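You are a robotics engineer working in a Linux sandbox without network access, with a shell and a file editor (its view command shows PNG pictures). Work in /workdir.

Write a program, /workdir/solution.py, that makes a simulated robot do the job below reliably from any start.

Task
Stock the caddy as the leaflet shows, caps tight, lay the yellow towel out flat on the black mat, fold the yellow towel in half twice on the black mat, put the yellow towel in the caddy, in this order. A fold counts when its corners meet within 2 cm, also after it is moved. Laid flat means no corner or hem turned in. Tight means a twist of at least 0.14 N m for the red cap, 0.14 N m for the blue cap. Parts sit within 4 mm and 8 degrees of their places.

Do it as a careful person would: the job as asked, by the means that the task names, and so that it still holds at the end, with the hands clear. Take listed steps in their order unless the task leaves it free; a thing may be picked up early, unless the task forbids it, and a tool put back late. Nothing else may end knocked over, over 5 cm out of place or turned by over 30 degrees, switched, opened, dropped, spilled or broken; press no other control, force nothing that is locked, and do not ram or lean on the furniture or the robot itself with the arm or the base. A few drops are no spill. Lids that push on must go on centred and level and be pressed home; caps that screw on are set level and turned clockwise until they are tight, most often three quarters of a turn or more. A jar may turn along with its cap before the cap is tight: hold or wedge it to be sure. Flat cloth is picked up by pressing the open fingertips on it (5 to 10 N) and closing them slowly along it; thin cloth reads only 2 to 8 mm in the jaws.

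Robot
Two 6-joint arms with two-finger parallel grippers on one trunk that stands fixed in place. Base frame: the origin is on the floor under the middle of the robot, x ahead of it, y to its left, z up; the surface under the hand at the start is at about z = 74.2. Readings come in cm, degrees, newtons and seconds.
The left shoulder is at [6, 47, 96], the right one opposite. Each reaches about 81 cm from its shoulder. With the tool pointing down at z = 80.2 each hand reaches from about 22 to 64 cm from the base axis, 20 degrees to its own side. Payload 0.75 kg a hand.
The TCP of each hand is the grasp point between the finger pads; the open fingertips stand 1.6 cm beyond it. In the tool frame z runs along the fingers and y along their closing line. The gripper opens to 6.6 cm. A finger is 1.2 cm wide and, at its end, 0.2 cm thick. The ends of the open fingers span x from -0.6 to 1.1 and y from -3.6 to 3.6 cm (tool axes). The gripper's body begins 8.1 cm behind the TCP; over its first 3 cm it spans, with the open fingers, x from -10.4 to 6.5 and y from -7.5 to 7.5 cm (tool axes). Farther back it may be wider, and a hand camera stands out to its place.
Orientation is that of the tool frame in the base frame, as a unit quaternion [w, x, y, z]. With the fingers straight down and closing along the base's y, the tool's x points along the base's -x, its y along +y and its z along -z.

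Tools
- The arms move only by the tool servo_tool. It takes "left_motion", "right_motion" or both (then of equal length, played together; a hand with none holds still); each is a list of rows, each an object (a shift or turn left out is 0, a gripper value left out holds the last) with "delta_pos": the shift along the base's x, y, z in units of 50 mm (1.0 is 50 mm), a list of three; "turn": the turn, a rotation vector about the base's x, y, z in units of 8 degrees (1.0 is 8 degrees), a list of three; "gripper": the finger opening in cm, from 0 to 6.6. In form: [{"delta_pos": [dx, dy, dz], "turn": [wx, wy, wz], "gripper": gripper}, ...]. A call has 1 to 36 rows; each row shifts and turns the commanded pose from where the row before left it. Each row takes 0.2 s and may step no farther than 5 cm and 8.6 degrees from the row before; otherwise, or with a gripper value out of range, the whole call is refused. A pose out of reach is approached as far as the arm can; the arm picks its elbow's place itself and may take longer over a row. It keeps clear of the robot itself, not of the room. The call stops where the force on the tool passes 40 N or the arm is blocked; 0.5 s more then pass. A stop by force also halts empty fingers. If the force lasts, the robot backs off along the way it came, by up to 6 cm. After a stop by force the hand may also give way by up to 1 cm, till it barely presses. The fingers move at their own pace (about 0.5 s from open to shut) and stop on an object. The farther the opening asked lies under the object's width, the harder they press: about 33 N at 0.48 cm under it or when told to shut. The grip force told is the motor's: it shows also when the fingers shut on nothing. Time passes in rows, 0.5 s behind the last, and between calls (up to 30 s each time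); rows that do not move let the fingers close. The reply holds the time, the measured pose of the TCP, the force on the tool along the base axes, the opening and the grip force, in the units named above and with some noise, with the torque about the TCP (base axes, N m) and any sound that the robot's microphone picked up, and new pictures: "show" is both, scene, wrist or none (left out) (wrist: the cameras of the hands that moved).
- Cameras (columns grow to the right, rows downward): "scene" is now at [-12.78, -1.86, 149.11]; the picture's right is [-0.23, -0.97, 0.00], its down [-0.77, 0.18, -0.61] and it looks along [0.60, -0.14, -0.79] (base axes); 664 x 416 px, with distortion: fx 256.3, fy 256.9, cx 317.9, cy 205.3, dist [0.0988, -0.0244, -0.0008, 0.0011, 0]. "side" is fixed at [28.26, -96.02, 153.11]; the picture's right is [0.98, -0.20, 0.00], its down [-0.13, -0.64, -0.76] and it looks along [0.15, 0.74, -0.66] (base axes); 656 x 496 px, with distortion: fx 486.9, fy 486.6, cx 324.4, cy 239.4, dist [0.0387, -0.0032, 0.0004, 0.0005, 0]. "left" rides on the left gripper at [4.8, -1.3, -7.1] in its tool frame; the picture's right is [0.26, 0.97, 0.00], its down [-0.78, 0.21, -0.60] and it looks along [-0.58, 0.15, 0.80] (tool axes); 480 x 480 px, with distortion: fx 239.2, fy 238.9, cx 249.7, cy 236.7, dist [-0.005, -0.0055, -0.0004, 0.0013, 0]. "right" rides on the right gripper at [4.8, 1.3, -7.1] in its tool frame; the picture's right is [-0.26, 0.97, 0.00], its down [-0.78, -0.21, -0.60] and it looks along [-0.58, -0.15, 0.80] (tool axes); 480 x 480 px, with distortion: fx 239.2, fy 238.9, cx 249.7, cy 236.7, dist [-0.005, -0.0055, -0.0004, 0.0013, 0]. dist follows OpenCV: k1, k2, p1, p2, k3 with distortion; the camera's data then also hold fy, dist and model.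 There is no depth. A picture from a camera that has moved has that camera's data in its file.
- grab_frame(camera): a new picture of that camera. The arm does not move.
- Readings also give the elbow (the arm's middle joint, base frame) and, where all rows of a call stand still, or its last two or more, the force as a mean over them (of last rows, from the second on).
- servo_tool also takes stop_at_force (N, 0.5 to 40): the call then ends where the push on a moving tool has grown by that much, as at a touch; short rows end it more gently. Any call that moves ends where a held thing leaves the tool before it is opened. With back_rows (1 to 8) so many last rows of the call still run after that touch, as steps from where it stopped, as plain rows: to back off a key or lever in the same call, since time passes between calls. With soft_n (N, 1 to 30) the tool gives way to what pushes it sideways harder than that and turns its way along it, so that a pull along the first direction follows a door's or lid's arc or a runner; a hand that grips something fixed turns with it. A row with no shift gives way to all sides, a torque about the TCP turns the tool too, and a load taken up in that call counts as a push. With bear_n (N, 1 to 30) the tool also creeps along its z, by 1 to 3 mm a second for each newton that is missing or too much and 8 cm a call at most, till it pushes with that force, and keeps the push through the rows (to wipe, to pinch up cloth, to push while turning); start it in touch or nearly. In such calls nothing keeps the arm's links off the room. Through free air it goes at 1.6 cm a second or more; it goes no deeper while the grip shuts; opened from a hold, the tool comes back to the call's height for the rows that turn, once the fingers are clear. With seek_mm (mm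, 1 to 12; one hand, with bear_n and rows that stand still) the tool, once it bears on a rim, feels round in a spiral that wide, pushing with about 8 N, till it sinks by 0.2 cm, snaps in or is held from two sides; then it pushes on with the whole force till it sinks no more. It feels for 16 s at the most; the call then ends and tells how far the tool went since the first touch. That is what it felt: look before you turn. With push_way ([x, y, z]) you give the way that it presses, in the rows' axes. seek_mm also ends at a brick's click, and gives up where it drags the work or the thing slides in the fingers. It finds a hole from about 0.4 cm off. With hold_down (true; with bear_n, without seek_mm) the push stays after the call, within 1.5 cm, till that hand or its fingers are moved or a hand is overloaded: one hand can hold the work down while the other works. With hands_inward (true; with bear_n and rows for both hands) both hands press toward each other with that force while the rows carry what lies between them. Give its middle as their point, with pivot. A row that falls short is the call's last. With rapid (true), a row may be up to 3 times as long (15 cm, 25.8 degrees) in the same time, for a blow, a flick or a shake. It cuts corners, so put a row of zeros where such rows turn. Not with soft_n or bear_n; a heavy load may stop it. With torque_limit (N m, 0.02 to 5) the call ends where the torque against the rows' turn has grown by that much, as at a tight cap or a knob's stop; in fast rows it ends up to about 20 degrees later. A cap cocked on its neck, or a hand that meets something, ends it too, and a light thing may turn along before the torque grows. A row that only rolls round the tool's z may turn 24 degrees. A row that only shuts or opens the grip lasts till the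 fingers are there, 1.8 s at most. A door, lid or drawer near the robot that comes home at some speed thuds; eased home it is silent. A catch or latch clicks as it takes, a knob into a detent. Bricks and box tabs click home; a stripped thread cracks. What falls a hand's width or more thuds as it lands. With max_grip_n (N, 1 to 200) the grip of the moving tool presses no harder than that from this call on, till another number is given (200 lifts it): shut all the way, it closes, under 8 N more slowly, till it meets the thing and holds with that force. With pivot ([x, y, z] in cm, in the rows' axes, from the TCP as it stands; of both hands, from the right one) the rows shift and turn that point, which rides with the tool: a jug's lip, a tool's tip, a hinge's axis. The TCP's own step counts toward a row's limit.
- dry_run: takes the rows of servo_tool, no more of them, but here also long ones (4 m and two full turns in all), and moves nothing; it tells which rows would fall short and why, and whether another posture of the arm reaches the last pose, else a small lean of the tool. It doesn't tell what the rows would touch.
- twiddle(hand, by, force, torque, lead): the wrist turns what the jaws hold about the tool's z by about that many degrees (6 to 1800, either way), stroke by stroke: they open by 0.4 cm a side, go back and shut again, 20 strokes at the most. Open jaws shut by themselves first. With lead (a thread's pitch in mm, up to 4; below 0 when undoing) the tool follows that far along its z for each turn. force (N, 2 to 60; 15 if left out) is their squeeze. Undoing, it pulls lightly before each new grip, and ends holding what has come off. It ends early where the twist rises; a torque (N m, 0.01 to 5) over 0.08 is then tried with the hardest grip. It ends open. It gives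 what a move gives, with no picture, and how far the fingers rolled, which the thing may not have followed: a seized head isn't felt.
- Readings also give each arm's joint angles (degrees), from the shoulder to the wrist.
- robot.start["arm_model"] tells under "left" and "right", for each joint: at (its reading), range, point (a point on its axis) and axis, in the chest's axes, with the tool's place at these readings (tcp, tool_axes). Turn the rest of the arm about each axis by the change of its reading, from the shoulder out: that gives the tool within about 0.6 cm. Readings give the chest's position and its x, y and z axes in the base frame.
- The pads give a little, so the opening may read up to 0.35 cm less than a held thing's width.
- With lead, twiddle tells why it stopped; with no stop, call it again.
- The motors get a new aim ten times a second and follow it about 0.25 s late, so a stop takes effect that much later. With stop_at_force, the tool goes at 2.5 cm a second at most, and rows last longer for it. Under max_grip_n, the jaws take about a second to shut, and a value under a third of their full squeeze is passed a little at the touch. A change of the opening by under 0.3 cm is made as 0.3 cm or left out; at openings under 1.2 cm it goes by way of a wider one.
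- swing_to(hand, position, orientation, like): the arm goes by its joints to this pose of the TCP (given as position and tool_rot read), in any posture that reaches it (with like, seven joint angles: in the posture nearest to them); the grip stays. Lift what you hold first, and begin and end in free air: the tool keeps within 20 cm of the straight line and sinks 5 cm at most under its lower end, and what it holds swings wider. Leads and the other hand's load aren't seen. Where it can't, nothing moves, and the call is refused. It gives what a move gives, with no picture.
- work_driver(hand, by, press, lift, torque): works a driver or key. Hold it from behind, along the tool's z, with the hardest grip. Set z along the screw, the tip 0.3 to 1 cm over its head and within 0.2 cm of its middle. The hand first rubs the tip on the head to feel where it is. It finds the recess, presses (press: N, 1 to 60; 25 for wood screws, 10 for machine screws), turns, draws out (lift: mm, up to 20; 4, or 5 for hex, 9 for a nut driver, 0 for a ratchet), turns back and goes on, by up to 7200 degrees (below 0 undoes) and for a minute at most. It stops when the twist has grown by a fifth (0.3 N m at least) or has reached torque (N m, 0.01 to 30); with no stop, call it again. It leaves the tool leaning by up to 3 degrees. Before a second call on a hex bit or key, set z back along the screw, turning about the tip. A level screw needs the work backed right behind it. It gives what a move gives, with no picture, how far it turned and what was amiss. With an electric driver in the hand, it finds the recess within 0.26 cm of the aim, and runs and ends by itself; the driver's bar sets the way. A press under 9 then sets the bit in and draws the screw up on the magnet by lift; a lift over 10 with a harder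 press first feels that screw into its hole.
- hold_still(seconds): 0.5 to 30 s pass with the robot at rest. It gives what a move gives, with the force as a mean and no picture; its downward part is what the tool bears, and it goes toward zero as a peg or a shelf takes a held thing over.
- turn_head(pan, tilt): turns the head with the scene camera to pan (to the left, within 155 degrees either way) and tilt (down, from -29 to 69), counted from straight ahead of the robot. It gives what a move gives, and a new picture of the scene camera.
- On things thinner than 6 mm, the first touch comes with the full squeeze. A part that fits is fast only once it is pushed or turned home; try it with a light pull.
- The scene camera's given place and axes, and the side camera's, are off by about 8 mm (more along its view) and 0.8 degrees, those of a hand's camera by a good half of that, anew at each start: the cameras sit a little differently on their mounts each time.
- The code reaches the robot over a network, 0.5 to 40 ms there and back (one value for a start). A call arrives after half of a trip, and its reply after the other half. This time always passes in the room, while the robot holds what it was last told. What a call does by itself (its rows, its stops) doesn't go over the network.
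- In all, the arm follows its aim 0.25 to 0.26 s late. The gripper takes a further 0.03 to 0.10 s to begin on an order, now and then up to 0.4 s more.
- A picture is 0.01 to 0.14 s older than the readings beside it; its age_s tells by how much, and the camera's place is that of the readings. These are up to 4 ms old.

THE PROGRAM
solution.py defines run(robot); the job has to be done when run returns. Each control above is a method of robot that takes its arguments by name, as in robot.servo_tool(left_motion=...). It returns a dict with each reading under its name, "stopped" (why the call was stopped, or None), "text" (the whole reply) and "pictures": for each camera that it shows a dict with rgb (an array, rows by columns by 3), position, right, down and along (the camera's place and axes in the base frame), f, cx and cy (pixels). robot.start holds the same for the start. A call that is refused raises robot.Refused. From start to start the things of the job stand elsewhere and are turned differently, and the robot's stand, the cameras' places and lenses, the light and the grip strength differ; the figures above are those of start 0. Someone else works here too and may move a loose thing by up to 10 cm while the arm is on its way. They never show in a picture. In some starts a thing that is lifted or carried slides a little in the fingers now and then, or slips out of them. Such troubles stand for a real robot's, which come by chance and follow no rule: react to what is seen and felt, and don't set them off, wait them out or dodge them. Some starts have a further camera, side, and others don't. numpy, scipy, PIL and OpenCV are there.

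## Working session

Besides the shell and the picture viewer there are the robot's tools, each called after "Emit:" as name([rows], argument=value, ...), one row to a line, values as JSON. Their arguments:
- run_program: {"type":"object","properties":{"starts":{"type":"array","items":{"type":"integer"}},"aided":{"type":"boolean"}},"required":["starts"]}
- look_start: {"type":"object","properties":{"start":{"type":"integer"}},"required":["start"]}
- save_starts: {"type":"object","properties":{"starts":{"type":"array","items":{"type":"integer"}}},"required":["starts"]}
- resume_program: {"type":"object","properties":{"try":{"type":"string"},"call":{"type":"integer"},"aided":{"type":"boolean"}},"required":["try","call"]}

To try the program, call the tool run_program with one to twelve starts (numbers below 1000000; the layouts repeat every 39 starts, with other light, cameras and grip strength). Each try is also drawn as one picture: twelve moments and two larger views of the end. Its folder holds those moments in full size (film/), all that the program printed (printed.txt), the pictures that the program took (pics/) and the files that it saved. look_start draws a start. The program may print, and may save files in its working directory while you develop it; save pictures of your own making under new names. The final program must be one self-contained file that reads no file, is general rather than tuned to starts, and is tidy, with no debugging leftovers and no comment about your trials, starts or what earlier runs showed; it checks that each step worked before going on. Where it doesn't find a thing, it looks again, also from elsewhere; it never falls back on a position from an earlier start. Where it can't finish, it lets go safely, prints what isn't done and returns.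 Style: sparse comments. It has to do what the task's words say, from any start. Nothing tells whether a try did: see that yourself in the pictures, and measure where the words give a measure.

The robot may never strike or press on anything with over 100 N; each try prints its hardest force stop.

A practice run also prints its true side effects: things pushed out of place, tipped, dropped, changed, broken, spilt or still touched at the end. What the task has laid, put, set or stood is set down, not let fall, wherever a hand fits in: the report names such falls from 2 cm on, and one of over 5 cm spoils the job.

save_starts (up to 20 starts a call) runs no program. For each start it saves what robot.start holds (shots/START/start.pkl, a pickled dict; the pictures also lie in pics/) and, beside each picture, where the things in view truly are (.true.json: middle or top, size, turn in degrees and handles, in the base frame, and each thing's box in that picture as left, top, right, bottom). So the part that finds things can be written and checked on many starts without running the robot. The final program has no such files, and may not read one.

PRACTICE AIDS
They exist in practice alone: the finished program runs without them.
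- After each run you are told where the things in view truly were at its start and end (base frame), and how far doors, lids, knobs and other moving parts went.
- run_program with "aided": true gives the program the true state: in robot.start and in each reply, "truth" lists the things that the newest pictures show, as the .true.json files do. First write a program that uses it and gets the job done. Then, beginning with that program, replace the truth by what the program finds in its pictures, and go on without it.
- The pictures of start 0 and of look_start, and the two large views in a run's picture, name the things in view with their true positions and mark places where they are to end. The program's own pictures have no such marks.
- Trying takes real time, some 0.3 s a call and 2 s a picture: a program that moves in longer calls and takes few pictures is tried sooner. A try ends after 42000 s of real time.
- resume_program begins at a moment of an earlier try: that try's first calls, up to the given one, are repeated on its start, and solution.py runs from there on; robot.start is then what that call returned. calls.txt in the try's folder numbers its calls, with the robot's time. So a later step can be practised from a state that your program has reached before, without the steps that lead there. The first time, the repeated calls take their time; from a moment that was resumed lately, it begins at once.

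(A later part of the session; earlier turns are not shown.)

```bash
cd /workdir; for s in 10 5 7 1; do echo == $s; grep -E " (down -0.6|seek|on|roll|regrip|EXC|FAIL)" runs/009_start$s/notes.txt | cut -d' ' -f2- | cut -c1-150; done
```

```text
== 10
down -0.60 [-0.00 -0.10 -0.68] [0.43 -0.08 0.23] [3.3, -0.1, 3.4]
down -0.60 [0.00 0.05 -0.70] [0.10 0.04 -0.21] [-2.6, -0.2, 4.0]
on [0.22 0.08 -0.77] true [0.00 0.10 7.90] yaw cap -69.0 bottle 147.0 tilt 1.0
roll 1 6 q6 2 T 0.06 F 0 0 9 p [0.05 0.12 1.00] turned 0 bot 147 tilt 1 z 7.9 
roll 150 6 q6 151 T 0.04 F -10 -1 10 p [0.25 0.07 0.87] turned 145 bot 143 tilt 1 z 7.8 
regrip 4.11 cap [0.01 0.17 -0.88] over ring 4.31 [-0.02 -0.81] 1.00 held [0.08 0.02 1.52]
roll 50 15 q6 -109 T 0.01 F -4 0 17 p [0.18 0.23 0.41] turned 193 bot 142 tilt 1 z 7.8 
roll 50 15 q6 -60 T -0.02 F -1 0 18 p [0.28 0.26 0.34] turned 242 bot 141 tilt 1 z 7.7 
roll 50 15 q6 -11 T 0.20 F -1 -1 19 p [0.29 0.18 0.25] turned 288 bot 138 tilt 1 z 7.7 
roll 50 15 q6 39 T 0.27 F -8 -1 17 p [0.29 0.02 0.27] turned 322 bot 124 tilt 1 z 7.7 
roll 50 15 q6 90 T 0.27 F -8 -4 17 p [0.22 -0.19 0.29] turned 351 bot 108 tilt 0 z 7.6 
roll 50 15 q6 139 T 0.42 F -4 -3 18 p [-0.06 -0.05 0.29] turned 357 bot 65 tilt 1 z 7.6 
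regrip 4.03 cap [0.00 0.23 -1.02] over ring 4.17 [-0.01 -0.93] 1.00 held [0.26 -0.03 1.39]
roll 8 20 q6 -154 T 0.17 F -5 0 20 p [0.13 0.15 0.31] turned 360 bot 66 tilt 2 z 7.6 
roll 8 20 q6 -147 T 0.41 F -10 -3 21 p [0.17 0.14 0.31] turned 364 bot 64 tilt 3 z 7.6 
roll 8 20 q6 -139 T 0.31 F -10 -3 20 p [0.17 0.11 0.31] turned 370 bot 61 tilt 3 z 7.6 
roll 8 20 q6 -131 T 0.35 F -11 -4 22 p [0.16 0.06 0.30] turned 372 bot 56 tilt 3 z 7.6 
roll 8 20 q6 -122 T 0.34 F -12 -4 21 p [0.15 0.08 0.29] turned 377 bot 52 tilt 2 z 7.6 
roll 8 20 q6 -115 T 0.34 F -17 -3 22 p [0.14 0.15 0.28] turned 383 bot 50 tilt 2 z 7.6 
roll 8 20 q6 -106 T 0.27 F -8 -3 23 p [0.17 0.18 0.26] turned 386 bot 47 tilt 1 z 7.6 
roll 8 20 q6 -98 T 0.33 F -16 -3 20 p [0.21 0.17 0.25] turned 387 bot 43 tilt 0 z 7.6 
roll 8 20 q6 -91 T 0.41 F -17 -5 23 p [0.24 0.15 0.25] turned 387 bot 37 tilt 0 z 7.6 
roll 8 20 q6 -83 T 0.46 F -17 -5 23 p [0.23 0.12 0.25] turned 388 bot 31 tilt 0 z 7.6 
regrip 4.07 cap [0.12 0.01 -1.02] over ring 4.17 [0.60 0.02] 0.92 held [0.12 0.02 1.40]
== 5
down -0.60 [0.24 -0.09 -0.40] [0.05 0.40 0.05] [1.2, -1.1, 3.5]
down -0.60 [0.00 -0.04 -0.53] [0.45 0.23 0.05] [0.8, 0.2, 2.0]
on [0.14 -0.09 -0.71] true [0.00 0.10 7.90] yaw cap -124.0 bottle -146.0 tilt 1.0
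roll 1 6 q6 -3 T 0.06 F 4 0 8 p [-0.07 0.05 1.11] turned 0 bot -146 tilt 1 z 7.9 
roll 150 6 q6 148 T 0.12 F -10 5 7 p [0.22 0.07 1.00] turned 145 bot -151 tilt 1 z 7.8 
regrip 4.08 cap [-0.10 0.14 -0.75] over ring 4.38 [-1.12 -1.13] 1.00 held [0.04 -0.12 1.64]
roll 50 15 q6 -108 T 0.02 F -11 3 14 p [0.16 0.16 0.69] turned 190 bot -155 tilt 1 z 7.8 
roll 50 15 q6 -57 T -0.03 F -7 2 16 p [0.35 0.21 0.61] turned 239 bot -156 tilt 1 z 7.7 
roll 50 15 q6 -8 T 0.08 F -11 3 16 p [0.46 0.07 0.52] turned 287 bot -157 tilt 1 z 7.7 
roll 50 15 q6 39 T 0.07 F -13 4 17 p [0.42 -0.17 0.47] turned 337 bot -157 tilt 1 z 7.6 
roll 50 15 q6 87 T 0.18 F -2 0 18 p [0.38 -0.26 0.46] turned 385 bot -158 tilt 2 z 7.6 
roll 50 15 q6 135 T 0.31 F -4 0 18 p [0.26 -0.24 0.43] turned 430 bot -162 tilt 3 z 7.6 
regrip 4.05 cap [-0.11 0.34 -0.96] over ring 4.17 [-0.88 -1.13] 0.97 held [0.03 0.04 1.72]
roll 8 20 q6 -148 T 0.03 F -3 0 18 p [0.31 -0.10 0.65] turned 439 bot -159 tilt 5 z 7.5 
roll 8 20 q6 -141 T 0.04 F -13 2 20 p [0.37 -0.17 0.62] turned 445 bot -160 tilt 6 z 7.5 
roll 8 20 q6 -132 T 0.07 F -20 5 24 p [0.37 -0.17 0.59] turned 453 bot -160 tilt 5 z 7.5 
roll 8 20 q6 -123 T 0.10 F -18 4 20 p [0.34 -0.13 0.58] turned 460 bot -161 tilt 5 z 7.5 
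roll 8 20 q6 -115 T 0.14 F -20 5 23 p [0.33 -0.15 0.57] turned 467 bot -162 tilt 5 z 7.5 
roll 8 20 q6 -107 T 0.17 F -16 3 21 p [0.29 -0.05 0.54] turned 473 bot -164 tilt 4 z 7.6 
roll 8 20 q6 -99 T 0.19 F -19 5 23 p [0.29 0.05 0.52] turned 480 bot -165 tilt 3 z 7.5 
roll 8 20 q6 -90 T 0.20 F -20 6 21 p [0.31 0.14 0.44] turned 487 bot -166 tilt 2 z 7.5 
roll 8 20 q6 -88 T 0.01 F -2 0 4 p [0.30 0.18 0.48] turned 488 bot -166 tilt 2 z 7.6 STOP the force on the to
roll 8 20 q6 -81 T 0.10 F -12 3 23 p [0.34 0.24 0.37] turned 493 bot -167 tilt 1 z 7.5 
regrip 4.27 cap [0.07 -0.06 -1.04] over ring 4.08 [-1.12 0.07] 0.93 held [0.12 0.06 1.33]
== 7
down -0.60 [-0.04 -0.07 -0.51] [-0.14 -0.03 0.22] [2.4, 0.7, 3.5]
down -0.60 [-0.02 -0.03 -0.49] [0.04 -0.09 0.11] [-4.2, 0.5, 6.5]
on [0.11 -0.00 -0.50] true [0.00 0.00 7.90] yaw cap 51.0 bottle -121.0 tilt 1.0
roll 1 6 q6 3 T 0.06 F -12 -1 8 p [0.23 0.08 1.27] turned 0 bot -121 tilt 1 z 7.9 
roll 150 6 q6 154 T 0.08 F -11 -1 8 p [-0.06 0.13 1.16] turned 144 bot -126 tilt 2 z 7.8 
regrip 4.10 cap [-0.29 0.16 -0.59] over ring 4.38 [-0.23 -0.85] 0.95 held [0.01 0.05 1.56]
roll 50 15 q6 -108 T 0.04 F -15 -2 17 p [0.06 0.27 0.74] turned 193 bot -127 tilt 2 z 7.8 
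roll 50 15 q6 -57 T 0.06 F -14 -2 16 p [0.17 0.29 0.67] turned 242 bot -128 tilt 1 z 7.7 
roll 50 15 q6 -9 T 0.10 F -17 -2 18 p [0.26 0.28 0.56] turned 290 bot -129 tilt 1 z 7.7 
roll 50 15 q6 38 T 0.13 F 3 -1 17 p [0.36 0.15 0.59] turned 335 bot -134 tilt 2 z 7.6 
roll 50 15 q6 87 T 0.16 F 1 0 17 p [0.29 -0.05 0.61] turned 383 bot -137 tilt 3 z 7.6 
roll 50 15 q6 136 T 0.12 F 0 0 17 p [0.15 -0.08 0.57] turned 428 bot -142 tilt 3 z 7.5 
regrip 4.06 cap [-0.37 0.21 -0.79] over ring 4.18 [-0.79 -0.30] 0.97 held [-0.02 -0.03 1.87]
roll 50 15 q6 -105 T 0.17 F -17 -3 17 p [0.01 0.20 0.59] turned 468 bot -144 tilt 1 z 7.6 
roll 50 15 q6 -55 T 0.30 F -17 -3 16 p [-0.06 0.26 0.52] turned 490 bot -168 tilt 0 z 7.5 
roll 50 15 q6 -7 T 0.38 F -14 -3 16 p [0.17 0.52 0.65] turned 490 bot 142 tilt 4 z 7.5 
regrip 4.06 cap [-0.26 0.10 -0.84] over ring 4.12 [-0.26 -0.14] 1.00 held [-0.06 -0.12 1.82]
roll 8 20 q6 -155 T 0.04 F 0 1 15 p [0.18 0.03 0.80] turned 497 bot 142 tilt 4 z 7.5 
roll 8 20 q6 -148 T 0.16 F -17 -2 20 p [0.38 -0.02 0.66] turned 500 bot 141 tilt 4 z 7.5 
roll 8 20 q6 -139 T 0.15 F -7 -2 22 p [0.50 -0.13 0.63] turned 503 bot 140 tilt 4 z 7.5 
roll 8 20 q6 -131 T 0.19 F -15 -5 19 p [0.44 -0.21 0.62] turned 510 bot 139 tilt 4 z 7.5 
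roll 8 20 q6 -122 T 0.08 F -5 -2 25 p [0.47 -0.30 0.61] turned 515 bot 138 tilt 4 z 7.5 
roll 8 20 q6 -114 T 0.21 F -16 -2 19 p [0.42 -0.33 0.60] turned 520 bot 137 tilt 4 z 7.5 
roll 8 20 q6 -105 T 0.19 F -16 -3 21 p [0.42 -0.52 0.57] turned 521 bot 136 tilt 3 z 7.5 
roll 8 20 q6 -97 T 0.13 F -14 -3 23 p [0.42 -0.68 0.55] turned 521 bot 135 tilt 2 z 7.5 
roll 8 20 q6 -89 T 0.24 F -19 -6 22 p [0.33 -0.93 0.52] turned 521 bot 135 tilt 1 z 7.5 
roll 8 20 q6 -80 T 0.19 F -14 -5 18 p [0.30 -1.26 0.02] turned 523 bot 136 tilt 2 z 7.4 
regrip 4.06 cap [-0.21 0.16 -0.86] over ring 4.11 [0.01 -0.09] 0.98 held [-0.10 -0.07 1.88]
== 1
down -0.60 [0.08 -0.13 -0.64] [-0.12 0.06 -0.06] [0.7, 1.3, 3.0]
down -0.60 [-0.13 -0.04 -0.48] [-0.25 0.30 -0.15] [1.4, 0.7, 2.1]
on [-0.01 0.04 -0.64] true [0.00 0.10 7.90] yaw cap -36.0 bottle 150.0 tilt 1.0
roll 1 6 q6 1 T 0.06 F -4 0 9 p [-0.15 0.06 1.29] turned 0 bot 150 tilt 1 z 7.9 
roll 150 6 q6 149 T 0.09 F -8 -1 7 p [-0.01 -0.07 1.16] turned 146 bot 146 tilt 1 z 7.8 
regrip 4.11 cap [-0.22 0.09 -0.73] over ring 4.36 [-0.74 0.31] 0.98 held [-0.14 0.10 1.87]
roll 50 15 q6 -108 T 0.09 F -13 -4 16 p [0.27 -0.00 0.94] turned 193 bot 144 tilt 3 z 7.7 
roll 50 15 q6 -58 T 0.08 F -15 -2 16 p [0.17 0.10 0.82] turned 242 bot 143 tilt 2 z 7.8 
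roll 50 15 q6 -9 T 0.06 F -10 -1 15 p [0.23 0.16 0.72] turned 292 bot 143 tilt 2 z 7.7 
roll 50 15 q6 40 T 0.03 F -4 -1 19 p [0.29 0.04 0.58] turned 341 bot 142 tilt 3 z 7.6 
roll 50 15 q6 88 T 0.29 F -4 -2 16 p [0.16 -0.01 0.41] turned 385 bot 139 tilt 2 z 7.6 
roll 50 15 q6 136 T 0.42 F -4 -3 18 p [-0.03 0.01 0.39] turned 402 bot 108 tilt 1 z 7.6 
regrip 4.07 cap [-0.24 0.22 -0.95] over ring 4.14 [-0.46 0.42] 0.97 held [0.31 0.06 1.64]
roll 8 20 q6 -150 T 0.11 F -10 -3 22 p [-0.13 0.16 0.45] turned 407 bot 108 tilt 1 z 7.5 
roll 8 20 q6 -143 T 0.28 F -9 -2 20 p [-0.13 0.13 0.44] turned 412 bot 106 tilt 1 z 7.6 
roll 8 20 q6 -137 T 0.45 F -7 -4 23 p [-0.11 0.13 0.44] turned 417 bot 105 tilt 2 z 7.5 
roll 8 20 q6 -128 T 0.48 F -10 -4 21 p [-0.10 0.12 0.45] turned 416 bot 96 tilt 2 z 7.5 
regrip 4.07 cap [-0.25 0.18 -0.94] over ring 4.14 [-0.27 -0.21] 0.95 held [0.16 -0.13 1.54]
```

```bash
cd /workdir; ls -la . src dev; wc -l src/*.py
```

```text
.:
total 84
drwxr-xr-x  9 agent agent  4096 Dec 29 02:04 .
drwxr-xr-x 22 root  root   4096 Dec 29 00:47 ..
drwxr-xr-x  2 agent agent  4096 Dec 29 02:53 dev
drwxr-xr-x  2 agent agent  4096 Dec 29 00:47 pics
drwxr-xr-x 34 agent agent  4096 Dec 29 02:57 runs
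drwxr-xr-x 42 agent agent  4096 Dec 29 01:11 shots
-rw-r--r--  1 agent agent 42050 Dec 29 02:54 solution.py
drwxr-xr-x  2 agent agent  4096 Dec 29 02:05 src
drwxr-xr-x  3 agent agent  4096 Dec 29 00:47 start0
drwxr-xr-x  2 agent agent  4096 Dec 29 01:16 v

dev:
total 132
drwxr-xr-x 2 agent agent 4096 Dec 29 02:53 .
drwxr-xr-x 9 agent agent 4096 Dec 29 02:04 ..
-rw-r--r-- 1 agent agent 4858 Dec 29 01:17 base0.py
-rwxr-xr-x 1 agent agent  332 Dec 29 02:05 build.sh
-rw-r--r-- 1 agent agent 3558 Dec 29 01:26 cal.py
-rw-r--r-- 1 agent agent 1664 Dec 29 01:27 cal2.py
-rw-r--r-- 1 agent agent 1190 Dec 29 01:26 cam.py
-rw-r--r-- 1 agent agent 1650 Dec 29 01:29 cl0.py
-rw-r--r-- 1 agent agent  324 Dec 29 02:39 ed.py
-rw-r--r-- 1 agent agent 2210 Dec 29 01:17 exp2.py
-rw-r--r-- 1 agent agent 1598 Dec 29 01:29 exp3.py
-rw-r--r-- 1 agent agent 3662 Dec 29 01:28 fing.py
-rw-r--r-- 1 agent agent 2082 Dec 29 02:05 foot.py
-rw-r--r-- 1 agent agent 2761 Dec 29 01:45 geo.py
-rw-r--r-- 1 agent agent  280 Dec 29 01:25 lg.py
-rw-r--r-- 1 agent agent 3407 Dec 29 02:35 lib.py
-rw-r--r-- 1 agent agent 2598 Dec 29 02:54 m_cap.py
-rw-r--r-- 1 agent agent  849 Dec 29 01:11 mont.py
-rw-r--r-- 1 agent agent  850 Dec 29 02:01 t1.py
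-rw-r--r-- 1 agent agent  547 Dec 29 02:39 t10.py
-rw-r--r-- 1 agent agent 1375 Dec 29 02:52 t11.py
-rw-r--r-- 1 agent agent  578 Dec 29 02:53 t12.py
-rw-r--r-- 1 agent agent 2117 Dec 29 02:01 t2.py
-rw-r--r-- 1 agent agent  471 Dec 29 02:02 t3.py
-rw-r--r-- 1 agent agent  637 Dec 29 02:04 t4.py
-rw-r--r-- 1 agent agent  540 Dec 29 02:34 t5.py
-rw-r--r-- 1 agent agent  542 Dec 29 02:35 t6.py
-rw-r--r-- 1 agent agent 1379 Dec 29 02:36 t7.py
-rw-r--r-- 1 agent agent 1530 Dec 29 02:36 t8.py
-rw-r--r-- 1 agent agent  799 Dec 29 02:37 t9.py
-rw-r--r-- 1 agent agent  639 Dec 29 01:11 table.py
-rw-r--r-- 1 agent agent  440 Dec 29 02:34 tm.py

src:
total 56
drwxr-xr-x 2 agent agent  4096 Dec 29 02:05 .
drwxr-xr-x 9 agent agent  4096 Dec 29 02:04 ..
-rw-r--r-- 1 agent agent  3492 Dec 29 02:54 10_base.py
-rw-r--r-- 1 agent agent 13454 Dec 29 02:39 20_vision.py
-rw-r--r-- 1 agent agent 10238 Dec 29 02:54 30_rig.py
-rw-r--r-- 1 agent agent 10186 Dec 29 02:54 40_parts.py
-rw-r--r-- 1 agent agent    93 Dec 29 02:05 90_main.py
  127 src/10_base.py
  278 src/20_vision.py
  208 src/30_rig.py
  194 src/40_parts.py
    4 src/90_main.py
  811 total
```

```bash
cd /workdir; cat src/10_base.py src/20_vision.py
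```

```text
"""Stocks the caddy, then lays out, folds and stows the towel. Centimetres, degrees, newtons."""
import math
from collections import namedtuple

import cv2
import numpy as np
from scipy.ndimage import map_coordinates
from scipy.optimize import least_squares
from scipy.spatial.transform import Rotation

TABLE, MAT_TOP, CADDY_TOP, CADDY_FLOOR = 74.0, 74.2, 77.65, 74.4
MAT_SIZE = (42.0, 44.0)
RING_INNER, RING_OUTER, RING_SPACING, RINGS_TO_BAY = 2.514, 3.175, 11.58, 14.47
BOTTLE_RADIUS, NECK_RADIUS, MOUTH_RADIUS = 2.4, 1.7, 1.45
BOTTLE_HEIGHT, SHOULDER_HEIGHT, LABEL_HEIGHT = 8.6, 6.3, 5.85
CAP_RADIUS, CAP_HEIGHT = 2.1, 1.6
COLOURS = ("red", "blue")

UPPER_ARM, FOREARM, HAND, UPPER_ARM_BEND = 30.58, 30.0, 19.97, 11.25
WIDE_OPEN = 6.6
JOINT_SLACK = np.array([0.15, 0.9, 0.6, 0.0, 0.3, 0.1])
UP = np.array([0.0, 0.0, 1.0])
DOWN = [0, 0, -1]
TIP = np.array([0.3, 0.0, 1.6])
# One finger's outline as its camera sees it: tool frame, y counted from the pad.
FINGER = np.array([[1.264, 1.41, -1.0], [0.827, 0.016, 1.6], [-0.211, 0.0, 1.6], [-1.109, 0.24, -1.0]])


class Failure(Exception):
    """A step did not work."""


# ---------------------------------------------------------------- geometry

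def vec(*values):
    return np.array(values, float)


def norm(v):
    return float(np.linalg.norm(v))


def unit(v):
    return np.asarray(v, float) / max(norm(v), 1e-9)


def at_height(point, z):
    return vec(point[0], point[1], z)


def span(a, b):
    return math.hypot(a[0] - b[0], a[1] - b[1])


def heading(angle):
    return vec(math.cos(math.radians(angle)), math.sin(math.radians(angle)), 0)


def bearing(v):
    return math.degrees(math.atan2(v[1], v[0]))


def wrap(angle, period=360.0):
    return (angle + period / 2) % period - period / 2


def rot(x, y, z):
    return Rotation.from_rotvec([x, y, z], degrees=True).as_matrix()


def rotvec(matrix):
    return Rotation.from_matrix(matrix).as_rotvec(degrees=True)


def ramp(value, low, high):
    return np.clip((value - low) / (high - low), 0, 1)


def tool(yaw, lean=0.0):
    """Fingers down, their tips swung out by `lean` toward `yaw`; they close across that way."""
    return rot(0, 0, yaw) @ rot(0, -lean, 0) @ np.diag([-1.0, 1.0, -1.0])


def circle(radius, z=0.0, count=48):
    a = np.linspace(0, 2 * np.pi, count, endpoint=False)
    return np.column_stack([radius * np.cos(a), radius * np.sin(a), np.full(count, z)])


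def line(a, b, count, margin=0.04):
    return np.asarray(a, float) + np.subtract(b, a) * np.linspace(margin, 1 - margin, count)[:, None]


class Pose(namedtuple("Pose", "p R")):
    def at(self, local):
        return self.p + np.asarray(local) @ self.R.T

    def local(self, point):
        return (np.asarray(point) - self.p) @ self.R

    def carry(self, other):
        return Pose(self.at(other.p), self.R @ other.R)

    def relative(self, other):
        return Pose(self.local(other.p), self.R.T @ other.R)

    def shifted(self, shift):
        return Pose(self.p + shift, self.R)

    def raised(self, rise):
        return self.shifted(rise * UP)

    def nudged(self, change):
        return Pose(self.p + change[:3], rot(*change[3:]) @ self.R)

    def to(self, other):
        return np.r_[other.p - self.p, rotvec(other.R @ self.R.T)]


def placing(local, point, R):
    """The pose with axes R that brings its own point `local` to `point`."""
    return Pose(point - R @ local, R)


def upright(point, yaw=0.0):
    return Pose(np.asarray(point, float), rot(0, 0, yaw))


# ---------------------------------------------------------------- pictures

def colour_cast(rgb):
    """The camera's tint, taken from the dark grey things in a picture."""
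    pixels = cv2.blur(rgb, (3, 3)).reshape(-1, 3)[::5].astype(np.float32)
    tint = np.log(pixels + 4)
    tint -= tint.mean(1, keepdims=True)
    tint = tint[(pixels.mean(1) > 20) & (pixels.mean(1) < 100)]
    cast = np.zeros(3, np.float32)
    for tolerance in (0.2, 0.1, 0.06):
        cast = np.median(tint[abs(tint - cast).max(1) < tolerance], 0)
    return cast


class View:
    """A picture, the pose of its camera, and maps of how much each pixel is of each colour."""

    def __init__(self, picture, pose, cast):
        self.pose = pose
        self.K = np.array([[picture["f"], 0, picture["cx"]],
                           [0, picture.get("fy", picture["f"]), picture["cy"]], [0, 0, 1.0]])
        self.dist = np.array(picture.get("dist", [0.0] * 5), float)
        rgb = cv2.GaussianBlur(picture["rgb"].astype(np.float32), (0, 0), 0.7)
        self.rgb = rgb = (rgb + 4) / np.exp(cast)
        self.clear = np.ones(rgb.shape[:2], np.float32)
        r, g, b = rgb[..., 0], rgb[..., 1], rgb[..., 2]
        warm, cool, light = np.log(r / g), np.log(b / g), rgb.mean(2)
        self.share = {
            "green": ramp(np.minimum(-0.55 * warm, -cool), 0.04, 0.11),
            "yellow": ramp(-cool, 0.3, 0.55) * ramp(warm, -0.2, -0.05) * ramp(warm, 0.65, 0.45),
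            "red": ramp(warm, 0.2, 0.45) * ramp(cool, -0.55, -0.35),
            "blue": ramp(cool, 0.12, 0.28),
        }
        plain = 1 - np.minimum(sum(self.share.values()), 1)
        self.share["white"] = plain * ramp(light, 105, 140)
        self.share["dark"] = plain - self.share["white"]
        self.field = {"light": light, "white": rgb.min(2), "red": r - (g + b) / 2, "blue": b - (r + g) / 2,
                      "yellow": (r + g) / 2 - b, "not green": (r + b) / 2 - g, "shade": -light}

    def project(self, points, pose=None):
        c = (pose or self.pose).local(np.atleast_2d(points))
        depth = np.maximum(c[..., 2], 1e-3)
        x, y = c[..., 0] / depth, c[..., 1] / depth
        k1, k2, p1, p2, k3 = self.dist
        r2 = np.minimum(x * x + y * y, 3.0)
        scale = 1 + r2 * (k1 + r2 * (k2 + r2 * k3))
        u = x * scale + 2 * p1 * x * y + p2 * (r2 + 2 * x * x)
        v = y * scale + p1 * (r2 + 2 * y * y) + 2 * p2 * x * y
        return np.stack([u * self.K[0, 0] + self.K[0, 2], v * self.K[1, 1] + self.K[1, 2]], -1)

    def rays(self, pixels):
        flat = cv2.undistortPointsIter(np.asarray(pixels, float).reshape(-1, 1, 2), self.K, self.dist,
                                       None, None, (3, 30, 1e-8)).reshape(-1, 2)
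        return np.column_stack([flat, np.ones(len(flat))]) @ self.pose.R.T

    def on_plane(self, pixels, z):
        rays = self.rays(pixels)
        return self.pose.p + rays * ((z - self.pose.p[2]) / rays[:, 2])[:, None]

    def hide(self, points, margin):
        mask = np.zeros(self.clear.shape, np.uint8)
        pixels = np.clip(self.project(points), -4000, 4000).astype(np.int32)
        cv2.fillConvexPoly(mask, cv2.convexHull(pixels), 1)
        self.clear[cv2.dilate(mask, np.ones((2 * margin + 1,) * 2)) > 0] = 0

    def hide_fingers(self, hand, width):
        back = FINGER[[1, 2]] + 2.75 * (FINGER[[0, 3]] - FINGER[[1, 2]])
        for side in (1, -1):
            self.hide(hand.at((np.vstack([FINGER, back]) + vec(0, width / 2, 0)) * vec(1, side, 1)), 4)


class Chart:
    """A grid on the table, onto which pictures are laid as if seen from above."""

    def __init__(self, low, high, cell):
        self.low, self.cell = vec(*low[:2]), cell
        axes = [np.arange(low[i], high[i], cell) for i in (0, 1)]
        self.xy = np.stack(np.meshgrid(*axes, indexing="ij"), -1)

    def lay(self, view, image, z):
        points = np.dstack([self.xy, np.full(self.xy.shape[:2], z)])
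        pixels = np.clip(view.project(points), -9, 9999).astype(np.float32)
        return cv2.remap((image * view.clear).astype(np.float32), pixels, None, cv2.INTER_LINEAR)

    def mean(self, image, outer, inner=-1.0):
        reach = int(outer / self.cell) + 1
        radius = np.hypot(*np.mgrid[-reach:reach + 1, -reach:reach + 1]) * self.cell
        kernel = ((radius <= outer) & (radius > inner)).astype(np.float32)
        return cv2.filter2D(image, -1, kernel / kernel.sum(), borderType=cv2.BORDER_CONSTANT)

    def peak(self, score):
        index = np.unravel_index(score.argmax(), score.shape)
        return self.xy[index], float(score[index])

    def distance(self, point):
        return np.linalg.norm(self.xy - point[:2], axis=2)


WORKTOP = Chart((14, -88), (72, 58), 0.4)


# ---------------------------------------------------------------- fitting outlines to edges

def outline(view, field, points, pose=None):
    """An edge with `field` high on its left, as (view, field, pixels, outward normals)."""
    pixels = view.project(points, pose)
    along = np.gradient(pixels, axis=0)
    along /= np.linalg.norm(along, axis=1, keepdims=True) + 1e-9
    return view, field, pixels, np.column_stack([-along[:, 1], along[:, 0]])


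def silhouette(view, field, points, count=60):
    pixels, normals = view.project(points), circle(1, count=count)[:, :2]
    return view, field, pixels[(pixels @ normals.T).argmax(0)], normals


def edge_hits(view, field, pixels, normals, reach):
    steps = np.arange(-reach, reach + 0.01, 0.5)
    probes = pixels[:, None] + normals[:, None] * steps[None, :, None]
    where = [probes[..., 1], probes[..., 0]]
    fall = -np.gradient(map_coordinates(view.field[field], where, order=1, mode="nearest"), axis=1)
    clear = map_coordinates(view.clear, where, order=0) > 0
    fall[~clear] = 0
    rows, best = np.arange(len(pixels)), np.clip(fall.argmax(1), 1, len(steps) - 2)
    before, top, after = (fall[rows, best + k] for k in (-1, 0, 1))
    offset = steps[best] + 0.5 * np.clip(0.5 * (before - after) / (before - 2 * top + after - 1e-9), -1, 1)
    return pixels + normals * offset[:, None], top > 1.2, clear[:, len(steps) // 2]


def fit_edges(model, spread, reaches):
    """Finds the parameters, near zero, at which model(parameters) lies on the pictures' edges.

    Also returns the share of the visible outline that found its edge."""
    spread = np.array(spread, float)
    x = np.zeros(len(spread))
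    for reach in reaches:
        edges = model(x)
        normals = np.vstack([edge[3] for edge in edges])
        hits, found, visible = map(np.concatenate, zip(*(edge_hits(*edge, reach) for edge in edges)))
        scale = max(reach / 6, 0.4)

        def misses(trial):
            return ((np.vstack([edge[2] for edge in model(trial)]) - hits) * normals).sum(1)[found]

        for _ in range(4):
            miss = misses(x)
            slopes = np.column_stack([misses(x + step) - miss for step in np.diag(spread * 0.01)]) / 0.01
            weighted = slopes.T / (scale ** 2 + miss ** 2) * 0.2
            x = x - spread * np.linalg.solve(weighted @ slopes + np.eye(len(x)), weighted @ miss + x / spread)
    return x, float((abs(misses(x)) < 1.3).sum() / max(visible.sum(), 20))


def fit_mount(view, width):
    """Where a hand's camera truly sits, from the fingers in its picture (view in the tool frame)."""
    def model(shift):
        camera, edges = view.pose.shifted(start + shift), []
        for side in (1, -1):
            corners = ((FINGER + vec(0, width / 2, 0)) * vec(1, side, 1))[::side]
            for a, b, count in zip(corners, corners[1:], (14, 5, 14)):
                edges.append(outline(view, "shade", line(a, b, count, 1.1 / count), camera))
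        return edges

    light = np.log(cv2.GaussianBlur(view.field["light"], (0, 0), 1.3) + 10)
    slope = np.dstack([cv2.Sobel(light, cv2.CV_32F, 1, 0), cv2.Sobel(light, cv2.CV_32F, 0, 1)])
    shifts = np.mgrid[-36:37:2, -36:37:2].reshape(2, -1).T
    start, options = np.zeros(3), []
    for depth in np.arange(-1.8, 1.81, 0.2):
        edges = model(view.pose.R[:, 2] * depth)
        pixels, normals = (np.vstack([edge[k] for edge in edges]) for k in (2, 3))
        q = np.clip(np.round(pixels + shifts[:, None]).astype(int), 0, vec(*light.shape[::-1]).astype(int) - 1)
        score = np.clip((slope[q[..., 1], q[..., 0]] * normals).sum(2), -0.6, 0.6).sum(1)
        across = -shifts[score.argmax()] / view.K[0, 0] * (9.3 - depth)
        options.append((score.max(), view.pose.R @ vec(*across, depth)))
    start = max(options, key=lambda option: option[0])[1]
    return view.pose.shifted(start + fit_edges(model, [0.5] * 3, (7, 5, 3, 2.5))[0])


# ---------------------------------------------------------------- finding the rigid things

def spot_mat(view):
    chart = Chart((10, -75), (100, 40), 0.5)
    green, dark = (chart.lay(view, view.share[k], MAT_TOP) for k in ("green", "dark"))
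    rows, columns = (int(side / chart.cell) for side in MAT_SIZE)

    def box(image, grow):
        size = (columns + grow, rows + grow)
        return cv2.boxFilter(image, -1, size, normalize=False, borderType=cv2.BORDER_CONSTANT)

    rim = 8 * (rows + columns)
    place, score = chart.peak((box(green, 8) - box(green, 0)) / rim + (box(dark - green, 0) - box(dark - green, -8)) / rim)
    return upright(at_height(place, MAT_TOP)) if score > 0.6 else None


def mat_edges(view, mat, camera):
    corners = mat.at(np.array([[-1, -1, 0], [1, -1, 0], [1, 1, 0], [-1, 1, 0]]) * vec(*MAT_SIZE, 0) / 2)
    return [outline(view, "not green", line(corners[k - 1], corners[k], 40), camera) for k in range(4)]


def spot_wells(view, chart=WORKTOP):
    scores = {}
    for colour in COLOURS:
        paint = chart.lay(view, view.share[colour], CADDY_TOP)
        scores[colour] = chart.mean(paint, RING_OUTER, RING_INNER) - chart.mean(paint, 1.8) - chart.mean(paint, 4.8, 3.9)
    pairs = []
    for first, second in (COLOURS, COLOURS[::-1]):
        one, score = chart.peak(scores[first])
        other, more = chart.peak(scores[second] * (abs(chart.distance(one) - RING_SPACING) < 1.2))
        pairs.append((min(score, more), {first: at_height(one, CADDY_TOP), second: at_height(other, CADDY_TOP)}))
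    score, wells = max(pairs, key=lambda pair: pair[0])
    return wells if score > 0.2 else None


def fit_well(view, colour, guess, reaches=(12, 7, 4, 2.5)):
    def model(shift):
        return [outline(view, colour, guess + shift + circle(RING_OUTER)),
                outline(view, colour, guess + shift + circle(RING_INNER)[::-1])]

    shift, quality = fit_edges(model, (0.8, 0.8, 0.3), reaches)
    return guess + shift, quality


def cap_scores(view, chart, colour):
    paint = chart.lay(view, view.share[colour], TABLE + 0.6 * CAP_HEIGHT)
    white = chart.lay(view, view.share["white"], TABLE + 0.6 * CAP_HEIGHT)
    return chart.mean(paint, 1.9) - chart.mean(paint, 4.0, 3.1) - 0.7 * chart.mean(white, 3.0)


def bottle_scores(view, chart, colour):
    white, paint = view.share["white"], view.share[colour]
    other = view.share[COLOURS[1 - COLOURS.index(colour)]]
    shoulder = chart.lay(view, white, TABLE + SHOULDER_HEIGHT + 0.5)
    top = chart.mean(shoulder, 2.2, 1.2) - chart.mean(shoulder, 4.6, 3.4)
    body = chart.mean(chart.lay(view, white + paint, TABLE + 2.0), 2.2)
    label = chart.mean(chart.lay(view, paint - other, TABLE + 2.5), 2.8)
    return np.minimum(top + 0.15, body) * ramp(label, -0.03, 0.05)


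def part_edges(view, part, foot, facing=None):
    """`facing` is the bearing, in the part's own frame, of the side on which its label shows."""
    if part.kind == "cap":
        points = np.vstack([circle(CAP_RADIUS, z, 120) for z in (0, CAP_HEIGHT)])
        return [silhouette(view, part.colour, foot.at(points))]
    profile = ((BOTTLE_RADIUS, 0.2), (BOTTLE_RADIUS, SHOULDER_HEIGHT), (NECK_RADIUS, BOTTLE_HEIGHT))
    edges = [silhouette(view, "white", foot.at(np.vstack([circle(r, z, 120) for r, z in profile]))),
             outline(view, "shade", foot.at(circle(MOUTH_RADIUS, BOTTLE_HEIGHT)))]
    if facing is not None:
        band = [BOTTLE_RADIUS * heading(facing + a) + LABEL_HEIGHT * UP for a in np.linspace(40, -40, 24)]
        edges.append(outline(view, part.colour, foot.at(band)))
    return edges


def fit_part(view, part, guess, spread=(0.8, 0.8, 0.3, 0.05, 0.05), reach=0.8):
    """The pose of a part's foot, from its outline. `spread`: shifts and tilts along the guess's axes."""
    pivot = min(part.height, SHOULDER_HEIGHT) * UP
    camera = guess.local(view.pose.p)
    facing = bearing(camera) if span(camera, pivot) > 3.8 else None

    def foot(x):
        return guess.carry(placing(pivot, pivot + x[:3], rot(x[3], x[4], 0)))

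    reaches = [max(view.K[0, 0] / norm(camera - pivot) * reach * k, 2.5) for k in (1, 0.6, 0.35, 0.18, 0.08)]
    x, quality = fit_edges(lambda x: part_edges(view, part, foot(x), facing), spread, reaches)
    return foot(x), quality


class Part:
    def __init__(self, colour, kind):
        self.colour, self.kind, self.name = colour, kind, f"{colour} {kind}"
        self.radius, self.height = (CAP_RADIUS, CAP_HEIGHT) if kind == "cap" else (BOTTLE_RADIUS, BOTTLE_HEIGHT)
        self.place = None
        self.done = False

    def spot(self, view, chart=WORKTOP):
        place, score = chart.peak((cap_scores if self.kind == "cap" else bottle_scores)(view, chart, self.colour))
        self.score = score  #dbg
        return at_height(place, TABLE) if score > 0.5 else None
```

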